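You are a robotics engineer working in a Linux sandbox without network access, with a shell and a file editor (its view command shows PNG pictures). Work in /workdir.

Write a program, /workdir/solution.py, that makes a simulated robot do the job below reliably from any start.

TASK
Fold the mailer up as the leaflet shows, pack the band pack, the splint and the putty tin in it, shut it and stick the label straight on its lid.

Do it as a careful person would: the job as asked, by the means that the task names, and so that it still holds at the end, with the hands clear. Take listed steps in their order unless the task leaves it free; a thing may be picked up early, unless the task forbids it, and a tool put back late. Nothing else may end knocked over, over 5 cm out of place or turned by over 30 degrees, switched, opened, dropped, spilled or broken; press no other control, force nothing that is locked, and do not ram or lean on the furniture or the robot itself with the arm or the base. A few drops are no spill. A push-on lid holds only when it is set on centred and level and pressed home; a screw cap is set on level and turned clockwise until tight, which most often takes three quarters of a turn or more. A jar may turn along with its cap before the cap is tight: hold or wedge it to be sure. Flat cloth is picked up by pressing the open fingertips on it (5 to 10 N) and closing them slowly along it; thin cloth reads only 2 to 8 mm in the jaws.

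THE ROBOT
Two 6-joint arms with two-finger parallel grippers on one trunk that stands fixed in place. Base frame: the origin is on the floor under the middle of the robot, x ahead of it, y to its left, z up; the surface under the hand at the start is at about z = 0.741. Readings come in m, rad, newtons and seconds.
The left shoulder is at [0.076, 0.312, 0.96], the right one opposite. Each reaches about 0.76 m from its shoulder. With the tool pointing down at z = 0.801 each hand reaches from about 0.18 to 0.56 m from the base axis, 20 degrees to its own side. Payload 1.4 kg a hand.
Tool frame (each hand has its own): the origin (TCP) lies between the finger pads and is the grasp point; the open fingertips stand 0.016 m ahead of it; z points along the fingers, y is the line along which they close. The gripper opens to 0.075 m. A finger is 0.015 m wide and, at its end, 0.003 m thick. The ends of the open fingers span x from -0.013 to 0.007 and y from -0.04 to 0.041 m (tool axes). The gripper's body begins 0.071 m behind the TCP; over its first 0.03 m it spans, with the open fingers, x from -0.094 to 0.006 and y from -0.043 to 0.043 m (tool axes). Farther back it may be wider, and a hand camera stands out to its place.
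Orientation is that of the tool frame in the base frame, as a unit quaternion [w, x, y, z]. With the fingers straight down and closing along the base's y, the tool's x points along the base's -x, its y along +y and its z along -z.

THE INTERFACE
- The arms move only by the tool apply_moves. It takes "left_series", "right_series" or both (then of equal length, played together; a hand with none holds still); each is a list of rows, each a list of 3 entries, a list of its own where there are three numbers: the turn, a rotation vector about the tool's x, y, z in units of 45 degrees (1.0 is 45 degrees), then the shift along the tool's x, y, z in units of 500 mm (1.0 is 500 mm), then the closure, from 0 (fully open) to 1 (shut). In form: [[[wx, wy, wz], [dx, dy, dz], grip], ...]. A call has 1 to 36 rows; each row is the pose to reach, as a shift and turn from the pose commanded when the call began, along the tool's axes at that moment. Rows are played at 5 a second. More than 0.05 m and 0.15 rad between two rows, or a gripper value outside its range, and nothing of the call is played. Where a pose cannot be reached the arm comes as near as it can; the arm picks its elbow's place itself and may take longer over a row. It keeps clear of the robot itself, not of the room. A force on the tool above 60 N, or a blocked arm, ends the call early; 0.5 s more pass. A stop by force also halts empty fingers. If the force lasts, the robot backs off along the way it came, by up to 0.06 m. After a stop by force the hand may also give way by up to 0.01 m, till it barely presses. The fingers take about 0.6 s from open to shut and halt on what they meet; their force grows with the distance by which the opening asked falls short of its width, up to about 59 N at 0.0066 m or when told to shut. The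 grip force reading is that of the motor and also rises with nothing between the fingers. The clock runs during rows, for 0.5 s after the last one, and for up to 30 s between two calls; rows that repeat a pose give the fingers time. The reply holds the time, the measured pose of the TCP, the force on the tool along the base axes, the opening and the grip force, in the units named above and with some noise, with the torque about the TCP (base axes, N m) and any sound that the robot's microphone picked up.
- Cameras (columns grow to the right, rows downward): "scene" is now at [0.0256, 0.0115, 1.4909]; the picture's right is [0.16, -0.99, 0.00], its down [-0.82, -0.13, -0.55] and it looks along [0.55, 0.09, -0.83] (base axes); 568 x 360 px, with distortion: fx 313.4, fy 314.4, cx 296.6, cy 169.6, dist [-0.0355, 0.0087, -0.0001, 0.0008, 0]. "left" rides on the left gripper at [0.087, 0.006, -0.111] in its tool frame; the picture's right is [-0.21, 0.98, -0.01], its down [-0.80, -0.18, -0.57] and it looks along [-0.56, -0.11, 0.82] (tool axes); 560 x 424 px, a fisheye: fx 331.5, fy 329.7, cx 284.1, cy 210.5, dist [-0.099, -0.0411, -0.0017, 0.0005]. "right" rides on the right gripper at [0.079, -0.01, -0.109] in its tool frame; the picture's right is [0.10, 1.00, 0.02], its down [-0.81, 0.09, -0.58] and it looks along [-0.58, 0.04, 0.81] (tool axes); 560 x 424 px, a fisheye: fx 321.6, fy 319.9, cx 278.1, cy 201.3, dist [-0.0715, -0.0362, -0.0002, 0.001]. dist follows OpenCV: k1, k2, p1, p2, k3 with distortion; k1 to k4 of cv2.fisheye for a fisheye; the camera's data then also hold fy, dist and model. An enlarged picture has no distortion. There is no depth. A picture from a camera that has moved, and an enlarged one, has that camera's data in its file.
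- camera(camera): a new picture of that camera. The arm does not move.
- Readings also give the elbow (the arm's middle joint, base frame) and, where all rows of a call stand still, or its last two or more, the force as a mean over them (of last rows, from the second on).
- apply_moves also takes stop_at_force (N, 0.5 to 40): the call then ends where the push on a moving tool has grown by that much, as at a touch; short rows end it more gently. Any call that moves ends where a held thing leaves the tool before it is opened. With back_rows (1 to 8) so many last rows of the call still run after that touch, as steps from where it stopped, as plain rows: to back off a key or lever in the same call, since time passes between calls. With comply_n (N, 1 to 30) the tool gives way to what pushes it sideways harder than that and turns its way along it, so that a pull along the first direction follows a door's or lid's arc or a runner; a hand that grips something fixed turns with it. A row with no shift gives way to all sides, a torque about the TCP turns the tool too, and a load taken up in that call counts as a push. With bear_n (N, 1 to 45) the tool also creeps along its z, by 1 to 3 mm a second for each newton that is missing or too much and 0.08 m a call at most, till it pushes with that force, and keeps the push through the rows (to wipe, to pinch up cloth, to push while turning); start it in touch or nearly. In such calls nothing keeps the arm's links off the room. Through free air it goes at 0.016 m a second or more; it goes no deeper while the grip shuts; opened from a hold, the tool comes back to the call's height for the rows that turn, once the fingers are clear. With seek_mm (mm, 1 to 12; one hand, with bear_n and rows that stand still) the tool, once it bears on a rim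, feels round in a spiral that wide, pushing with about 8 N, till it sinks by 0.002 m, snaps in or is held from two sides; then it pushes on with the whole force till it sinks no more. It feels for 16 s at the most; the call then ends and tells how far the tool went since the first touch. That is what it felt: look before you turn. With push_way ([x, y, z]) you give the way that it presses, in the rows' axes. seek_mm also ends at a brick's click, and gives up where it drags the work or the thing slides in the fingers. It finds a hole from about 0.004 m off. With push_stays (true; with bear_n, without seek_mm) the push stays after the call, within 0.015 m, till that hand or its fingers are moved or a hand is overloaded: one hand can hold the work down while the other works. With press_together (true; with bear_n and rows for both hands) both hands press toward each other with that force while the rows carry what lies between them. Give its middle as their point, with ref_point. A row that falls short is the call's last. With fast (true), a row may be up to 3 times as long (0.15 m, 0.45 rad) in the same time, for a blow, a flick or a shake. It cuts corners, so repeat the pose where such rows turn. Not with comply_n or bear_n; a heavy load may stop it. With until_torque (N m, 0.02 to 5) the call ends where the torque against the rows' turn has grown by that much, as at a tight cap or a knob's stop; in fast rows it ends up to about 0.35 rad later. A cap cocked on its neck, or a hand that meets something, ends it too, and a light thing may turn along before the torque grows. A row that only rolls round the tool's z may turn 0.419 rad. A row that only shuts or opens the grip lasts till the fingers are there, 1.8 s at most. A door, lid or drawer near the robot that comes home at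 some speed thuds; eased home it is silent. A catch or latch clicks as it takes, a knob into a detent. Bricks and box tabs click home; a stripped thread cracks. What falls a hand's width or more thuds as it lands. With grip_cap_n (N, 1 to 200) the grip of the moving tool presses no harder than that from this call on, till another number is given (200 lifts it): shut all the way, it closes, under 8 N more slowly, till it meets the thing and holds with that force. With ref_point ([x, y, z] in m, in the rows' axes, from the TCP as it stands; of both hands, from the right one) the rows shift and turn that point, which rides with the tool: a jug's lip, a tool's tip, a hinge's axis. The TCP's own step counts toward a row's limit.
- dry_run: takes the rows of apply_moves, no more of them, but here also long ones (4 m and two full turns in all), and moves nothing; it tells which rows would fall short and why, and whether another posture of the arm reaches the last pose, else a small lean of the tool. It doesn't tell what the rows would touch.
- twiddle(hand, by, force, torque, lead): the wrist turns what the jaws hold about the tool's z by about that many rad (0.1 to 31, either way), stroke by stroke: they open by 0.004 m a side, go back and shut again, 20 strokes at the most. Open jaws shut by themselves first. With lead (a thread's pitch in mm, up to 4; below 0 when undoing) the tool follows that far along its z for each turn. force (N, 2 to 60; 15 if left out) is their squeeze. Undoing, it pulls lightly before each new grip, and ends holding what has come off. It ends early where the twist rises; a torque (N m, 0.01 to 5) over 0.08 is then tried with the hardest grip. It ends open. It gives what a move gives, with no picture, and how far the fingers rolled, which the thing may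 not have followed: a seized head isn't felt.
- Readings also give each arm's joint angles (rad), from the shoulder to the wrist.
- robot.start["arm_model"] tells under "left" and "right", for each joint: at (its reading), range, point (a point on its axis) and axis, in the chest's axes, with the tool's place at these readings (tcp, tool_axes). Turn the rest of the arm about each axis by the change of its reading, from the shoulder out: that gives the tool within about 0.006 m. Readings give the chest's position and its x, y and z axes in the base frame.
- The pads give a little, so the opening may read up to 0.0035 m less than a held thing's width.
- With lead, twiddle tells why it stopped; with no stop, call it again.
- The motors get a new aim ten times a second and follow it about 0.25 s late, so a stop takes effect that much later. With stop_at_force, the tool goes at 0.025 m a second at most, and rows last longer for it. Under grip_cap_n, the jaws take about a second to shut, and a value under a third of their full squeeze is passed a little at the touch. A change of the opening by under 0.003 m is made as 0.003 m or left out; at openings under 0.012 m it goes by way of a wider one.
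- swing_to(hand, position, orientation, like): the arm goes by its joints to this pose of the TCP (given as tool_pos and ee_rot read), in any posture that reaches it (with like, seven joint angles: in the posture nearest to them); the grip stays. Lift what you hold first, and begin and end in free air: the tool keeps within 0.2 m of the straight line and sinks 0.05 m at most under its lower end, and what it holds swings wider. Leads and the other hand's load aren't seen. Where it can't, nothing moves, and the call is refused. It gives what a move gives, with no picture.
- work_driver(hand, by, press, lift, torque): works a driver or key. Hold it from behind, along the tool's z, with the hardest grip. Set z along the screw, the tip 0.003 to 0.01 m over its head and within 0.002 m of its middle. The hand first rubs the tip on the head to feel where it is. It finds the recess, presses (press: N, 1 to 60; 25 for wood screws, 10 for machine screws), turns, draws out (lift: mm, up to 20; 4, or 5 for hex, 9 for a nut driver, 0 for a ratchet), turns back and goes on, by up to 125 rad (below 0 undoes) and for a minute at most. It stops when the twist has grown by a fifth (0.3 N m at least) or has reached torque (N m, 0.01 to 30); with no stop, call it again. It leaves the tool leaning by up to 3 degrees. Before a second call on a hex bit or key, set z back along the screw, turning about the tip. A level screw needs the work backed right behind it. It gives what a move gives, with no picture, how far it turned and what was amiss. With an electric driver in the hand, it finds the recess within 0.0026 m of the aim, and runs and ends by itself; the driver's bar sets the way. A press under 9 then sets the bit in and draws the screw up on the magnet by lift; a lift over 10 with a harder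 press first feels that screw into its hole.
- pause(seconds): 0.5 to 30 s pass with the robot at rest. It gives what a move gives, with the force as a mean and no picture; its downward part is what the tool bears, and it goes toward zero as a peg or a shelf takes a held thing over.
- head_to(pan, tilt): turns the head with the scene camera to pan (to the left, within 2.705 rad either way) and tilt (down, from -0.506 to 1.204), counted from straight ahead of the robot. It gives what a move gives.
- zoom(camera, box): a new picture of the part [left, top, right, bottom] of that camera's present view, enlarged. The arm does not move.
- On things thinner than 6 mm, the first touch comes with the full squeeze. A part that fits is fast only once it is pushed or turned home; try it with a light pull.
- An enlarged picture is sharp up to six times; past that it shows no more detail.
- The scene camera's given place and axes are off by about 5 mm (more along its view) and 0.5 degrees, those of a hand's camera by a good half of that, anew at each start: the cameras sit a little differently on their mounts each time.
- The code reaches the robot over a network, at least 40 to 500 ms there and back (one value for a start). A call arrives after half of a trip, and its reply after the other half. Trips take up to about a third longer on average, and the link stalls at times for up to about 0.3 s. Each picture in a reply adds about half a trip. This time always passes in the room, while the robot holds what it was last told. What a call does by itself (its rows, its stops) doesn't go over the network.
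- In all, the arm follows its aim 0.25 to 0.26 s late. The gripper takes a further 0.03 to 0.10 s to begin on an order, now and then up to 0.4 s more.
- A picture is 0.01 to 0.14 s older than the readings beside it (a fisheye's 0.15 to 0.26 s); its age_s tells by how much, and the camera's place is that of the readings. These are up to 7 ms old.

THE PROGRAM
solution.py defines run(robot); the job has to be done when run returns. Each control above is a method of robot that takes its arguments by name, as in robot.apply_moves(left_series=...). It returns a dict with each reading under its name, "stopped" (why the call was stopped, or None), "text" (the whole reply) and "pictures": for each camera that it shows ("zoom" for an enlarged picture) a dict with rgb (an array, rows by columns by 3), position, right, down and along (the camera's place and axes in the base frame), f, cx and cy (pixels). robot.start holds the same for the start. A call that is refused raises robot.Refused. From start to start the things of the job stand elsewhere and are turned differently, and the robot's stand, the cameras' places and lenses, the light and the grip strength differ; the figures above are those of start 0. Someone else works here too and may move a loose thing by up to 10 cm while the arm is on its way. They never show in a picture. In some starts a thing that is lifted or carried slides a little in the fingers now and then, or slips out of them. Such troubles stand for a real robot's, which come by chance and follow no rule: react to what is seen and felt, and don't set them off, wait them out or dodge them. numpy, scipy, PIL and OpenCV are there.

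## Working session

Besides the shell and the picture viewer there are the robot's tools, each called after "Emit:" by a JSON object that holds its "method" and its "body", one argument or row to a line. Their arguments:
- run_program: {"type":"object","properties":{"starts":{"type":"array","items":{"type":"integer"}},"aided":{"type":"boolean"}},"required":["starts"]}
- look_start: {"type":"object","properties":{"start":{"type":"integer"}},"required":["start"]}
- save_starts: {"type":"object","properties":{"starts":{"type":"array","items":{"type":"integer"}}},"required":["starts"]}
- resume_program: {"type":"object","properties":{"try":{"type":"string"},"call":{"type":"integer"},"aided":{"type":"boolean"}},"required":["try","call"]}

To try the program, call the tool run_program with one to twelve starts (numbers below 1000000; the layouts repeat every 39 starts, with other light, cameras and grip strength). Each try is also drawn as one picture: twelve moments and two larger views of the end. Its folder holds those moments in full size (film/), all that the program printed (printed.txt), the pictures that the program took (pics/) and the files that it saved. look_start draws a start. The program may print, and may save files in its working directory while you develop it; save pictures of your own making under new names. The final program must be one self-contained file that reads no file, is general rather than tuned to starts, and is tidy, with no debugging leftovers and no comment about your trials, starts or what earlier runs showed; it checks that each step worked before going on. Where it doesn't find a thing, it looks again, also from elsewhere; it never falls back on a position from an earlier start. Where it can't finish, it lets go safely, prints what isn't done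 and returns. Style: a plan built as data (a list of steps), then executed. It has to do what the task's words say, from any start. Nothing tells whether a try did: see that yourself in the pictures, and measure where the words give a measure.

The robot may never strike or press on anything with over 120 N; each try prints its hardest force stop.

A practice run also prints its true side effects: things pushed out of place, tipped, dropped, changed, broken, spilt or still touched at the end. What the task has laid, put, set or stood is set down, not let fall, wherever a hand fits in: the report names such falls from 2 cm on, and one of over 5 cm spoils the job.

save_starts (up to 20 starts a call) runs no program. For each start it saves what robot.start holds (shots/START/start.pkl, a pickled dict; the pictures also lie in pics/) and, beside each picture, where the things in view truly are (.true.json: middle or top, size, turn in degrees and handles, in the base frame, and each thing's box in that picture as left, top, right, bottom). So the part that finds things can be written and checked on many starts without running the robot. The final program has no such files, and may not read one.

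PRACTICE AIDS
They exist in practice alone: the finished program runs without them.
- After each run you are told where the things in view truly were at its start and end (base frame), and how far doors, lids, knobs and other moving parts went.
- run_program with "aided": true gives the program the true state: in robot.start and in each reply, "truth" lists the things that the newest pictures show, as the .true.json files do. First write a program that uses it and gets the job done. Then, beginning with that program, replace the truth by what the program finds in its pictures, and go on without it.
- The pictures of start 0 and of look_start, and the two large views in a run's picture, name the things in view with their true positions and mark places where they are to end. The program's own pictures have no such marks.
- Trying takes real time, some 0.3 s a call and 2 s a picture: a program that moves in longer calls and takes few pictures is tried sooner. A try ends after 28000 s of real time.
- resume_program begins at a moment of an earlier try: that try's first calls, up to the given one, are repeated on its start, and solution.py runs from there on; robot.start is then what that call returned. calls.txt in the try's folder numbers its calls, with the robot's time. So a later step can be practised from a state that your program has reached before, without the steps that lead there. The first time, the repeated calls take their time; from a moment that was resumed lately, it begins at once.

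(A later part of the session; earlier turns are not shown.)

```bash
cd /workdir; wc -l src/*; cat src/plan.py; cat src/shut.py
```

```text
    77 src/blank.py
   263 src/core.py
   364 src/fold.py
    91 src/label.py
   222 src/look.py
   430 src/motion.py
   182 src/pack.py
   102 src/plan.py
   139 src/shut.py
   256 src/sight.py
   158 src/slide.py
   177 src/survey.py
   300 src/work.py
  2761 total


# ---------------------------------------------------------------- the plan

@dataclass
class Step:
    what: str
    action: Callable  # takes the bench and the number of earlier attempts
    measure: Callable  # takes the bench and tells how far the step has got
    goal: float = 0.5
    kept: float = 0.5  # what will do once it is done, or has been tried three times
    stand: Stand = None
    tries: int = 5
    rehearsal: Callable = None  # what has to be possible at the stand, if not the action itself


def crease(name):
    return lambda bench: bench.angles[name]


def edge_height(bench, hand):
    """About how far (mm) the edge of a side wall stands off the table."""
    return (130 * bench.angles[f"{hand} outer"] + 40 * rolled(bench.angles, hand)) * DEG


def ear_height(bench):
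    """An ear is wanted as a handle till the back wall is up."""
    return 90 if bench.angles["back"] > 33 else max(map(bench.angles.get, BACK_EARS))


def achieved(what):
    return lambda bench: what in bench.achieved


AS_IT_LIES = Stand()
OPEN = Stand(0.395)
CLEAR_BEHIND = replace(OPEN, hidden=((-70, 240, 120), (70, 240, 120)))
BY_THE_SIDE = {hand: Stand(0.41, ((SIDE[hand] * 250, 0, 50),)) for hand in HANDS}
TRAY = Stand(0.41)

PLAN = [
    Step("find the things", survey, achieved("survey")),
    *[Step(f"gauge the {hand} hand", partial(calibrate, hand=hand), achieved(f"{hand} hand")) for hand in HANDS],
    Step("prise up an ear", prise_ear, ear_height, 10, 8, AS_IT_LIES),
    Step("raise the ear as a handle", raise_ear, ear_height, 30, 24, AS_IT_LIES),
    Step("crease the front wall", partial(crease_wall, wall="front", spots=((50, -86), (75, -86), (25, -86))), crease("front"), 7, 6, OPEN),
    Step("lift the front wall", partial(raise_front, over=137), crease("front"), 58, 46, OPEN),
    Step("lift the lid", lift_back, crease("back"), 36, 33, CLEAR_BEHIND),
    Step("stand the back wall up", raise_back, crease("back"), 82, 68, OPEN),
    Step("stand the front wall up", partial(raise_front, over=161), crease("front"), 83, 72, OPEN),
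    *[Step(f"turn in the {ear}", partial(fold_ear, ear=ear), crease(ear), 65, 45, OPEN)
      for ear in ("left back ear", "left front ear", "right back ear", "right front ear")],
    *[step for hand in HANDS for step in (
        Step(f"crease the {hand} side", partial(crease_wall, wall=f"{hand} outer", spots=((152, -30), (156, -48), (156, -10))),
             partial(edge_height, hand=hand), 12, 8, TRAY),
        Step(f"raise the {hand} side", partial(raise_side, hand=hand), crease(f"{hand} outer"), 36, 25, BY_THE_SIDE[hand]))],
    *[Step(f"lock the {hand} side", partial(lock_side, hand=hand), achieved(f"{hand} side"), stand=TRAY, tries=7) for hand in HANDS],
    *[Step(f"pack the {name}", partial(pack, name=name), achieved(name), stand=TRAY, tries=9,
           rehearsal=partial(have_in_view, name=name)) for name in ITEMS],
    Step("bend the lid's wings", bend_wings, lambda bench: min(bench.angles[f"{hand} wing"] for hand in HANDS), 35, 25, TRAY),
    Step("bend the tuck flap", bend_tuck, crease("tuck"), 37, 30, TRAY),
    Step("fold the tuck flap", fold_tuck, crease("tuck"), 58, 50, TRAY),
    *[Step(f"fold the {hand} wing", partial(fold_wing, hand=hand), crease(f"{hand} wing"), 85, 78, TRAY) for hand in HANDS],
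    Step("shut the lid", shut_lid, crease("lid"), 61, 61, TRAY),
    Step("press the lid home", press_lid, crease("lid"), 86, 61, AS_IT_LIES),
    Step("stick the label on", stick_label, achieved("label"), tries=4),
    Step("see that the lid has stayed shut", press_lid, crease("lid"), 86, 86, AS_IT_LIES),
]


def perform(bench, step, attempt):
    """One attempt at a step, and a look at what came of it."""
    bench.whim = bench.random.normal(0, 0.3 * min(attempt // 2, 2), (3, 3))
    for arm in bench.arms.values():
        arm.wariness *= bool(attempt)
    with bench.trying(step.what):
        if step.stand:
            bring_to(bench, attempt, step.stand, step.rehearsal or step.action)
        step.action(bench, attempt)
    if step.stand:
        with contextlib.suppress(Trouble):
            find_mailer(bench)


def execute(bench, plan):
    """Always works on the first step that is not done; gives the steps that are left."""
    while True:
        left = [step for step in plan if step.measure(bench) < (step.kept if step.what in bench.passed else step.goal)]
        bench.passed |= {step.what for step in plan[:plan.index(left[0]) if left else None]}
        if not left or bench.attempts[left[0].what] >= left[0].tries:
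            return left
        step = left[0]
        (bench.passed.add if bench.attempts[step.what] == 2 else bench.passed.discard)(step.what)
        perform(bench, step, bench.attempts[step.what])
        bench.attempts[step.what] += 1


def run(robot):
    bench = Bench(Rig(robot))
    left = execute(bench, PLAN)
    bench.recover()
    print("Not done: " + "; ".join(step.what for step in left) if left else "Done.")


# ---------------------------------------------------------------- shutting the lid

SHUT = {"lid": 90, "tuck": 92, "left wing": 92, "right wing": 92, "front": 90, "back": 90}
LID_TOP = np.array([0, 0, 65]) * MM


def flap_spot(hand, flap, radius):
    """A place of the flat blank (mm) on a flap of the lid, so far from its crease."""
    return (SIDE[hand] * 20, 244 + radius) if flap == "tuck" else (SIDE[hand] * (92.2 + radius), 186)


def flap_bending(hand, flap, angles, over, rest, press):
    """Stops that take a flap of the standing lid by its faces, bend it over and let it go where it should rest."""
    s, now = SIDE[hand], angles[flap]
    skews, (radius, clear) = np.arange(20, 71, 10), (24, 88) if flap == "tuck" else (20, 65)

    def stop(angle, opening=0, back=0):
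        grasp = astride(flap, *flap_spot(hand, flap, radius), {**angles, flap: angle}, [angle], 270 - s * skews,
                        closure=closure_for(opening), force=(0, 0, 0 if opening else -press), speed=0.08)
        return replace(grasp, poses=grasp.poses @ pose(None, -back * MM * EZ), costs=np.tile((skews / 30 - 1.6) ** 2, 2))

    return ([stop(now, 40, min(clear, 72)), stop(now, 40), stop(now)] + [stop(angle) for angle in np.linspace(now, over, 6)[1:]]
            + [stop((over + rest) / 2), stop(rest), stop(rest, 40), stop(rest, 40, 5), stop(rest, 40, clear)])


def flap_nipping(hand, flap, angles, over, rest, push):
    """Stops that roll a bent flap over with one finger and nip it against the lid."""
    lid, now = folded(angles)["lid"][:3, :3], angles[flap]
    inward, out = lid[:, 2], lid @ np.cross(EZ, PANELS[flap][2])

    def stop(angle, off=0):
        then = {**angles, flap: angle}
        place = folded(then)[flap]
        point = apply(place, np.array([*flap_spot(hand, flap, 38), 0]) * MM) / MM + off * out
        opening = 38 * math.sin(max(angle, 90) * DEG) + np.interp(angle, (110, 135, 170), (16, 7, 2))
        like = both(near(2, -out, 70), near(1, inward, np.interp(angle, (90, 150), (30, 17)), True))
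        return touch(point, -place[:3, 2], like, inward, angles=then, closure=closure_for(opening), speed=0.04,
                     without=(flap, "lid"), force=-push * np.interp(angle, (now, now + 40, 130, 170), (0, 1, 0.8, 0)) * out)

    way = [stop(now, 22)] + [stop(angle) for angle in np.linspace(now, over, 7)]
    return way + eased([stop(rest, 30)] + [stop(angle) for angle in np.linspace(rest, over - 3, 4)])


def work_flaps(bench, *strokes):
    strokes = [bench.begin(stroke) for stroke in strokes]
    for part, dwell in ((slice(2), 0.5), (slice(2, -5), 6), (slice(-5, -2), 0.5)):
        bench.play(*(stroke[part] for stroke in strokes))
        bench.rig.wait(dwell)
    bench.play(*(stroke[-2:] for stroke in strokes))
    for stroke in strokes:
        flap = stroke.stops[-1].without[0]
        bench.angles[flap] = stroke.stops[-1].angles[flap]


def bend_wings(bench, attempt):
    """Bends both wings at once: their twists on the box then cancel."""
    work_flaps(bench, *(bench.plan(hand, flap_bending(hand, f"{hand} wing", bench.angles, 90, 48, 2)) for hand in HANDS))


def work_flap(bench, stroke):
    clamp_front(bench, stroke)
    work_flaps(bench, stroke)


def bend_tuck(bench, attempt):
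    work_flap(bench, bench.plan_either(lambda hand: flap_bending(hand, "tuck", bench.angles, 86, 45, 3)))


def fold_tuck(bench, attempt):
    work_flap(bench, bench.plan_either(lambda hand: flap_nipping(hand, "tuck", bench.angles, NIP[0], NIP[1], 5)))


def fold_wing(bench, attempt, hand):
    work_flap(bench, bench.plan(hand, flap_nipping(hand, f"{hand} wing", bench.angles, NIP[3], 95, 3.2)))


NIP = [122, 66, 124, 151, 39, 17]


def lid_lowering(hand, angles):
    """Stops that roll the tuck over with one finger, nip it toward the lid and lower both till it is behind the front wall.

    That finger then swings up and out over the wall, while the other stays on the lid and presses it home.
    """
    def stop(lid, tuck, push=(0, 0), wider=0, upright=0, high=0):
        then, lean = {**angles, "lid": lid, "tuck": tuck}, max(lid - NIP[5], -12)
        places, across = folded(then), rot(EX * lean * DEG) @ EY
        opening = (3 + NIP[4] * math.sin(max(tuck, 90) * DEG)) / math.cos((lid - lean) * DEG)
        point = apply(places["tuck"], np.array([*flap_spot(hand, "tuck", NIP[4]), 0]) * MM) / MM + high * EZ
        panel, finger, point = ("lid", EY, point + opening * across) if upright else ("tuck", -EY, point)
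        turns, costs = leaning(-EY, lean - upright, (0,))
        return touch(point, -places[panel][:3, 2], lambda _: costs, finger, turns, angles=then, speed=0.05,
                     closure=closure_for(opening + wider), force=places["lid"][:3, :3] @ (0, -push[0], push[1]),
                     without=LID_PANELS + ("front",))

    lid, tuck = angles["lid"], angles["tuck"]
    tipped = lid + np.clip(0.45 * (90 - tuck), 5, 14)  # under the finger; much more, and the box would slide away
    rolling = zip((lid, tipped, tipped, (tipped + 9) / 2), np.linspace(tuck, 114, 4), (12, 9, 6, 0))
    return ([stop(lid, tuck, wider=16, high=35)] + [stop(a, b, (min(4, (b - tuck) / 11), 0), wider) for a, b, wider in rolling]
            + [stop(angle, NIP[2], (np.interp(angle, (20, 45, 70), (2.4, 0.9, 0.5)), min(2.2, (angle - lid) / 17)))
               for angle in np.linspace(min(tipped + 4, 62), 72, 5)]
            + [stop(73, 122, (0.4, 2.5), 9, 28), stop(76, 122, (0.6, 3), 22, 50), stop(83, 122, (0.4, 4), 22, 57),
               stop(90, 122, (0, 5), 22, 64), stop(90, 122, (0, 12), 22, 64), stop(90, 122, (0, 0), 22, 64),
               stop(60, 122, (0, 0), 30, 34, 70)])


def lid_pressing(angles):
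    """Stops that press the lid down by its fold with the shut fingertips."""
    def stop(angle, press=0.0, off=0):
        return on_panel("lid", -25, 228, {**angles, "lid": angle}, off, like=near(2, (0.2, 0.15, -1), 30),
                        force=-press * EZ, without=("lid", "tuck"), speed=0.05)

    now = min(angles["lid"], 84)
    return ([stop(now, off=35), stop(now)] + [stop(angle, 2.5) for angle in np.linspace(now, 90, 4)[1:]]
            + [stop(90, 11), stop(90), stop(90, off=95)])


def shut_lid(bench, attempt):
    plan_labelling(bench)  # once the lid is down, the box cannot be moved
    stroke = bench.plan("left", lid_lowering("left", bench.angles))
    bench.play(bench.begin(stroke)[:4])
    bench.settle(stroke[:5], 3)
    if bench.short_of(stroke[:5])[2] < -8 * MM:
        bench.play(stroke[3::-1])
        raise Trouble("the tuck flap has not come between the fingers")
    bench.play(stroke[5:10])
    bench.play(stroke[10:-2], extra=bench.settle(stroke[:10], 2, 1))
    bench.rig.wait(6)
    bench.play(stroke[-2:])
    bench.angles.update(lid=90, tuck=100)


def press_lid(bench, attempt):
    stroke = bench.plan("left", lid_pressing(bench.angles))
    bench.play(bench.begin(stroke)[:-2])
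    bench.rig.wait(5 + 5 * attempt)
    bench.play(stroke[-2:])
```

```bash
cd /workdir; cat src/label.py; cat src/work.py
```

```text
# ---------------------------------------------------------------- the label
# Its frame: origin in its middle, x along its long side, y from the edge that overhangs the feeder to the far one.

LABEL_SEAT = pose(None, LID_TOP + 18 * MM * EX)  # as the leaflet shows it


def corner_grasp(frame, point, slope, roll=0, opening=0, back=0, **more):
    """A stop with the fingers on both faces of the label's near right corner, which is at a point (mm) of a frame.

    Where the wrist needs it, the tool is a little steeper and less rolled.
    """
    skews = np.arange(-52, 69, 8)
    flat = np.array([axes(z, s * np.cross(EZ, z)) for s in (1, -1) for z in rot(np.outer(skews, EZ) * DEG) @ EY])
    easings = np.array([(steeper, less * roll) for steeper in (0, 7, 14) for less in (0, 0.5, 1)])
    turns = np.vstack([rot(-EX * (slope + steeper) * DEG) @ rot(EY * (roll - less) * DEG) @ flat for steeper, less in easings])
    poses = frame @ pose(turns, np.array(point) * MM - turns @ TIP) @ pose(None, -back * MM * EZ)
    costs = np.add.outer(np.sum((easings / 12) ** 2, 1), np.tile((skews / 30) ** 2, 2)).ravel()
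    return Stop(poses, costs, SHUT, closure=closure_for(opening), without=("feeder", "glue", "lid"),
                grasps=np.resize(np.arange(len(flat)), len(turns)), **more)


def label_peeling(frame):
    """Stops that take the label's overhanging corner and peel it off the feeder, its outer edge first."""
    return ([corner_grasp(frame, (42, -34, 0), 6, 0, *jaws) for jaws in ((30, 45), (30, 0), (0, 0))]
            + [corner_grasp(frame, (42, -33, high), 20, roll, force=pull * EZ, speed=0.02)
               for high, roll, pull in ((6, 0, 2.5), (8, -6, 4), (10, -12, 4))]
            + [corner_grasp(frame, (42, -30, high), 20, roll) for high, roll in ((60, -8), (100, 0))])


def label_laying():
    """Stops that lay the hanging label on the lid, its far edge first, and draw the fingers out from under it."""
    aim = LABEL_SEAT @ level(-6 * MM, -2.5 * MM, 0, 2 * DEG)  # held by a corner, it sags toward that side
    return [corner_grasp(aim, *station, speed=0.03, swing=90) for station in (
        ((42, -11, 85), 32, 16), ((42, -11, 57), 32, 16), ((42, -23, 42), 32, 10), ((42, -29, 27), 32, 5),
        ((42, -32, 11), 32, 0), ((42, -28, 17), 32, 0, 14), ((62, -48, 29), 32, 0, 14), ((98, -72, 32), 32, 0, 14))]


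def label_pressing():
    """Stops that press the label on, spot by spot, with the shut fingertips."""
    spots = [(x, y) for row, y in enumerate((28, 0, -26)) for x in (-34, 0, 32)[::1 if row % 2 else -1]]
    return [touch(LABEL_SEAT[:3, 3] / MM + (x, y, high), EZ, near(2, (-0.3, 0.2, -1), 35), force=-press * EZ,
                  angles=SHUT, without=("lid",)) for x, y in spots for high, press in ((16, 0), (1, 0), (0, 7), (0, 7), (16, 0))]


def plan_labelling(bench):
    peeling = label_peeling(inverse(bench.mailer) @ bench.label)
    stroke = bench.plan("right", peeling + label_laying())
    return stroke[:len(peeling)], stroke[len(peeling):], bench.plan("right", label_pressing())


def is_labelled(bench):
    """Whether the label lies straight on the lid, all of it."""
    find_mailer(bench)
    top = apply(bench.mailer, LID_TOP)
    view = bench.eyes.close_up(top, 0.15, 0.1)
    yaws = yaw_of(bench.mailer) / DEG + np.arange(-30, 31, 3)
    label = fit_label(view, best_rectangle(view, whiteness(view, bench.table_hue), top, 0.1, LABEL, yaws)[0])
    if label is None:
        return False
    label = inverse(bench.mailer) @ label
    return abs(yaw_of(label)) < 8 * DEG and np.all(np.abs(apply(label, rim_of(LABEL)[0]))[:, :2] < (0.093, 0.063))


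def stick_label(bench, attempt):
    """The left hand keeps the lid down, which the glue would else draw open."""
    if attempt and is_labelled(bench):
        bench.achieved.add("label")
        return
    feeder = bench.label
    find_label(bench)
    if gap(feeder, bench.label)[0] > 0.11:
        bench.label = feeder
        raise Trouble("the label is no longer on its feeder")
    peeling, laying, pressing = plan_labelling(bench)
    bench.play(bench.begin(peeling)[:1])
    bench.home_in("right", peeling.poses[1])
    bench.rig.grip("right", 1)
    bench.play(peeling[3:])
    bench.hold([(-70, y) for y in (-20, 0)], laying, pressing, press=9, height=66)
    bench.play(laying[:1])
    bench.home_in("right", laying.poses[0])
    bench.play(laying[1:-3])
    bench.rig.wait(2)
    bench.play(laying[-3:-2])
    bench.play(laying[-2:])
    bench.play(bench.begin(pressing))
    bench.step_back()
    if is_labelled(bench):
        bench.achieved.add("label")


# ---------------------------------------------------------------- working on the mailer

ROUGH_TABLE_HEIGHT = 0.741
BRACE = np.array([0.52, 0.52, 0])
PARKED = {hand: pose(axes(-EZ, -EX), (0.27, -0.45 * SIDE[hand], 1.0)) for hand in HANDS}


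@dataclass
class Stroke:
    """Stops with the tool poses chosen for them."""

    hand: str
    stops: list
    poses: np.ndarray
    cost: float = 0.0

    def __getitem__(self, part):
        return Stroke(self.hand, self.stops[part], self.poses[part])


class Bench:
    """The robot together with what is known of the things on the table."""

    def __init__(self, rig):
        self.rig, self.arms, self.eyes = rig, rig.arms, Eyes(rig)
        self.mailer = level(0.4, 0, ROUGH_TABLE_HEIGHT, 0)
        self.seen = {name: 0.0 for name in PANELS}  # the creases as they were last measured
        self.angles = dict(self.seen)  # and as they should be by now
        self.edge = self.table_hue = self.label = None
        self.things, self.items = {}, {}  # points to keep clear of; the things to pack
        self.holds, self.clamps = {}, set()
        self.achieved = set()  # what was heard or checked and is not looked at again
        self.passed, self.attempts = set(), Counter()  # of the plan's steps
        self.random = np.random.default_rng(0)
        self.whim = np.zeros((3, 3))  # a liking for other postures, after a failure

    def inland(self, points):
        """How far points are behind the table's near edge."""
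        return points[..., 0] - self.edge[0] - self.edge[1] * points[..., 1]

    def put(self, name, item):
        self.items[name], self.things[name] = item, box_points(item.place, item.size)

    def shift(self, mailer):
        """Takes note of a new pose of the mailer, and of what is packed in it."""
        for name in self.achieved & set(ITEMS):
            self.put(name, replace(self.items[name], place=mailer @ inverse(self.mailer) @ self.items[name].place))
        self.mailer = mailer

    def rehearse(self, action, mailer, items=()):
        """Whether an action gets as far as its first move, with the mailer at a pose and only these loose things about."""
        def plan(hand, *choices):
            stroke = Bench.plan(trial, hand, *choices)
            trial.room(hand).route(PARKED[hand], stroke.poses[0], stroke.stops[0].closure, self.random)
            return stroke

        def halt(*_):
            raise StopIteration

        trial = copy.copy(self)
        trial.mailer, trial.plan, trial.travel = mailer, plan, halt
        trial.things = {name: cloud for name, cloud in self.things.items() if name in items or name not in ITEMS}
        try:
            action(trial, 0)
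        except Trouble:
            return False
        except StopIteration:
            pass
        return True

    def locked_creases(self):
        """The creases that are not measured: of what still lies flat, is locked or is hidden under the lid."""
        def flat(name):
            return not name or not self.angles[name] and not self.seen[name] and flat(PANELS[name][0])

        known = {name: self.angles[name] for name in PANELS if flat(name) or name in LID_PANELS[1:] and self.angles["lid"] > LOWERED}
        for hand in HANDS:
            if f"{hand} side" in self.achieved:
                known.update(zip(side_panels(hand), (89.6, 80, 99, 89.5, 89.5)))
        if {"left side", "right side"} <= self.achieved:
            known.update(front=89, back=90)
        return known

    def room(self, hand, angles=None, without=(), other=None):
        """The room for a hand, with the other arm where it is, or at the given poses and closure."""
        points = [apply(self.mailer, raised_points({**self.angles, **(angles or {})}, without))]
        points += [cloud for name, cloud in self.things.items() if name not in without]
        arm = self.arms[OTHER[hand]]
        return Room(self.arms[hand], self.mailer[2, 3], np.vstack(points),
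                    whole_arm(arm.hand, *(other or ([arm.at, arm.aim], arm.closure))))

    def plan(self, hand, *choices):
        """The best of several lists of stops, as a stroke. The other arm is taken to be out of the way."""
        found, trouble, other = [], None, (PARKED[OTHER[hand]], 1.0)
        for stops in choices:
            stops = [replace(stop, costs=stop.costs + np.sum(stop.poses[:, :3, :3] * self.whim, (1, 2))) for stop in stops]
            try:
                found.append((*plan_stroke(self.mailer, stops, (self.room(hand, stop.angles, stop.without, other)
                                                                for stop in stops)), stops))
            except Trouble as error:
                trouble = error
        if not found:
            raise trouble
        poses, cost, stops = min(found, key=lambda entry: entry[1])
        return Stroke(hand, stops, poses, cost)

    def plan_either(self, stops_for):
        """The stroke of the hand that makes it more easily."""
        found = []
        for hand in HANDS:
            with contextlib.suppress(Trouble):
                found.append(self.plan(hand, stops_for(hand)))
        if not found:
            raise Trouble("neither hand has reach and room for the stroke")
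        return min(found, key=lambda stroke: stroke.cost)

    def travel(self, hand, goal, closure=1.0):
        """Takes a hand through free air to a pose."""
        self.let_go(hand)
        arm = self.arms[hand]
        joints = self.room(hand).route(arm.aim, goal, min(closure, arm.closure), self.random)
        if not self.rig.follow(hand, joints, closure):
            raise Trouble(f"the {hand} hand was stopped on its way")

    def begin(self, stroke):
        """Travels to a stroke's first stop and gives the rest of it."""
        self.travel(stroke.hand, stroke.poses[0], stroke.stops[0].closure)
        return stroke[1:]

    def pushed(self, stroke, extra=0.0):
        return [pushing(stroke.hand, T, self.mailer[:3, :3] @ stop.force + extra, stop.at)
                for stop, T in zip(stroke.stops, stroke.poses)]

    def play(self, *strokes, extra=0.0):
        """Plays a stroke, or two together; a hand that holds the mailer braces against the push."""
        paths = {stroke.hand: [(T, stop.closure) for stop, T in zip(stroke.stops, self.pushed(stroke, extra))]
                 for stroke in strokes}
        stops = strokes[0].stops
        for hand, (T, force) in self.holds.items():
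            paths[hand] = [pushing(hand, T, force - self.mailer[:3, :3] @ (BRACE * stop.force)) for stop in stops]
        if not self.rig.move(paths, [stop.speed for stop in stops]):
            raise Trouble("a hand was stopped in its stroke")

    def short_of(self, stroke):
        return apply(stroke.poses[-1], TIP) - apply(self.arms[stroke.hand].at, TIP)

    def settle(self, stroke, most=4.0, repeats=3):
        """At a stroke's last stop, pushes on harder or softer (by so many newtons at most) till the tips are there."""
        way, extra = unit(np.diff(apply(stroke.poses[-2:], TIP), axis=0)[0]), 0.0
        for _ in range(repeats):
            lag = self.short_of(stroke) @ way
            if abs(lag) > MM:
                extra = np.clip(extra + 220 * lag, -most / 2, most)
                self.play(stroke[-1:], extra=extra * way)
        return extra * way

    def home_in(self, hand, goal, within=0.8 * MM):
        """In free air, makes up for what the tool falls short of a pose."""
        arm = self.arms[hand]
        for _ in range(3):
            lag = apply(goal, TIP) - apply(arm.at, TIP)
            if not within < np.linalg.norm(lag) < 0.012:
                break
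            self.rig.move({hand: [pose(None, 0.7 * lag) @ arm.aim]})

    def tip(self, hand):
        """Where the fingertips are in the mailer's frame, in mm."""
        return apply(inverse(self.mailer) @ self.arms[hand].at, TIP) / MM

    def holding_pose(self, hand, stop, strokes, press):
        """The best of a stop's poses for a hand that has to leave room for these strokes."""
        stops = [stop for stroke in strokes for stop in stroke.stops]
        poses = np.vstack([[*stroke.poses, *self.pushed(stroke)] for stroke in strokes])
        room = self.room(hand, without=stop.without, other=(poses, min(stop.closure for stop in stops)))
        swept = [raised_points({**self.angles, **passed.angles}, stop.without) for passed in stops]
        room.points = np.vstack([room.points, apply(self.mailer, np.vstack(swept))])
        room.points = room.points[np.unique((room.points / 0.01).round(), axis=0, return_index=True)[1]]
        brace = -BRACE * max((stop.force for stop in stops), key=lambda force: math.hypot(*force[:2]))
        return plan_stroke(self.mailer, [replace(stop, force=brace - press * EZ)], [room])[0][0]

    def bear_down(self, hand, T, press):
        force = -press * EZ * 0.165 / max(0.165, gap(T, pushing(hand, T, -press * EZ))[0])
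        for force in np.outer((1, 0.8, 0.6), force):
            self.holds[hand] = T, force
            if self.rig.move({hand: [pushing(hand, T, force * share) for share in (0, 0.2, 0.45, 0.7, 1)]},
                             [0.07, 0.1, 0.16, 0.16, 0.16]):
                return
        raise Trouble(f"the {hand} hand cannot hold the mailer down")

    def pinning(self, spots, *strokes, press=16, height=3):
        """A pose for the hand that these strokes leave free, with its shut tips on the mailer at one of the spots."""
        hand = OTHER[strokes[0].hand]
        spots = [spot for spot in spots if self.inland(apply(self.mailer, np.array([*spot, 0]) * MM)) > 0.022]
        if not spots:
            raise Trouble("the mailer has no table under it where it is to be held down")
        like = near(2, self.mailer[:3, :3].T @ (0.15, 0.25 * SIDE[hand], -1), 45)
        return self.holding_pose(hand, either([touch((*spot, height), EZ, like) for spot in spots]), strokes, press)

    def hold(self, spots, *strokes, press=16, height=3):
        """Pins the mailer down for these strokes."""
        hand, T = OTHER[strokes[0].hand], self.pinning(spots, *strokes, press=press, height=height)
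        self.travel(hand, pose(None, 0.02 * EZ) @ T)
        self.bear_down(hand, T, press)

    @contextlib.contextmanager
    def pinch(self, stroke):
        """Takes a panel between the fingers at a stroke's first stop, for as long as the rest of it is played."""
        self.clamp(stroke.hand, stroke.poses[0], 0, stroke.stops[0].closure)
        del self.holds[stroke.hand]
        yield stroke[1:]
        self.holds[stroke.hand] = stroke.poses[-1], np.zeros(3)
        self.let_go(stroke.hand)

    def clamp(self, hand, T, press, closure=closure_for(44)):
        """Holds the mailer by a panel."""
        self.travel(hand, T @ DRAWN_BACK, closure)
        self.rig.move({hand: [T]})
        self.home_in(hand, T, 2 * MM)
        self.rig.grip(hand, 1)
        self.clamps.add(hand)
        self.bear_down(hand, T, press)

    def let_go(self, hand):
        if hand in self.holds:
            T, force = self.arms[hand].at, self.holds.pop(hand)[1]
            lift = pose(None, 0.022 * EZ)
            away = [lift @ T]
            if hand in self.clamps:
                self.clamps.remove(hand)
                away = [(goal, closure_for(44)) for goal in (T, T, T, T @ DRAWN_BACK, lift @ T @ DRAWN_BACK)]
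            self.rig.move({hand: [pushing(hand, T, force * share) for share in (0.7, 0.45, 0.2, 0)] + away}, 0.16)

    def step_back(self):
        """Takes both hands out of the head camera's way."""
        for hand in sorted(HANDS, key=lambda hand: hand in self.holds):
            if gap(self.arms[hand].aim, PARKED[hand])[0] > 0.01:
                self.travel(hand, PARKED[hand])

    @contextlib.contextmanager
    def trying(self, what):
        """Parks the hands after a piece of work, however it went."""
        try:
            yield
            self.step_back()
        except Trouble as trouble:
            print(f"Could not {what}: {trouble}.")
            self.recover()

    def recover(self):
        """After trouble: takes the force off both hands, opens them a little, draws them back and parks them."""
        self.holds, self.clamps = {}, set()
        for _ in range(3):
            with contextlib.suppress(Trouble):
                for hand, arm in self.arms.items():
                    if gap(arm.at, PARKED[hand])[0] > 0.03:
                        self.rig.come_to_rest(hand)
                        arm.load, loose = 0.0, closure_for(min(75, arm.opening / MM + 14 * (arm.opening > 1.5 * MM)))
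                        self.rig.release(hand, loose)
                        ways = arm.at @ pose(None, self.random.normal(0, 0.015, (40, 3))) @ DRAWN_BACK
                        ways = pose(None, 0.015 * EZ) @ ways
                        self.rig.move({hand: [ways[np.argmax(self.room(hand).clearance(ways, loose))]]})
                return self.step_back()


def on_panel(name, x, y, angles, off=0, **more):
    """A stop with the fingertips on a panel's outside, at a place of the flat blank (mm), or so far off it."""
    place = folded(angles)[name]
    return touch(apply(place, np.array([x, y, -off]) * MM) / MM, -place[:3, 2], angles=angles, **more)


FINGER_EDGES = np.array([(x, side * (2.5 + 0.37 * back), 16 - back) for back in range(0, 50, 4)
                         for x in (7, -9 - 1.27 * back) for side in (-1, 1)]) * MM


def behind(name, x, y, angles, like, off=0, **more):
    """A stop with shut fingers laid on a panel's outside, their tips over a place of the flat blank (mm)."""
    place, outline = folded(angles)[name], PANELS[name][3]
    costs = like(TURNS)
    turns = place[:3, :3].T @ TURNS[np.isfinite(costs)]
    flat = pose(turns, np.array([x, y, 0]) * MM - turns @ TIP)
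    points = apply(flat, FINGER_EDGES)
    over = np.all((points[..., :2] > outline.min(0)[:2]) & (points[..., :2] < outline.max(0)[:2]), -1)
    depth = np.where(over, points[..., 2], 0).max(1)
    flat[:, 2, 3] -= depth + off * MM
    return Stop(place @ flat, costs[np.isfinite(costs)] + ((points[..., 2].max(1) + depth) / 0.03) ** 2, angles, **more)


def astride(name, x, y, angles, bends, ways, **more):
    """A stop with a finger on each face of a panel and the tips at a place of the flat blank (mm).

    bends: what the panel's own crease may be, the best first; ways: where the tool may point, in degrees from the blank's x.
    """
    ways = np.asarray(ways, float) * DEG
    turns = np.array([axes(z, s * np.cross(EZ, z)) for s in (1, -1) for z in rot(np.outer(ways, EZ)) @ EX])
    flat = pose(turns, np.array([x, y, 1.5]) * MM - turns @ TIP)
    poses = np.vstack([folded({**angles, name: bend})[name] @ flat for bend in bends])
    costs = np.repeat(((np.array(bends) - bends[0]) / 25) ** 2, len(flat))
    return Stop(poses, costs, angles, grasps=np.tile(np.arange(len(flat)), len(bends)), **{"without": (name,), **more})
```

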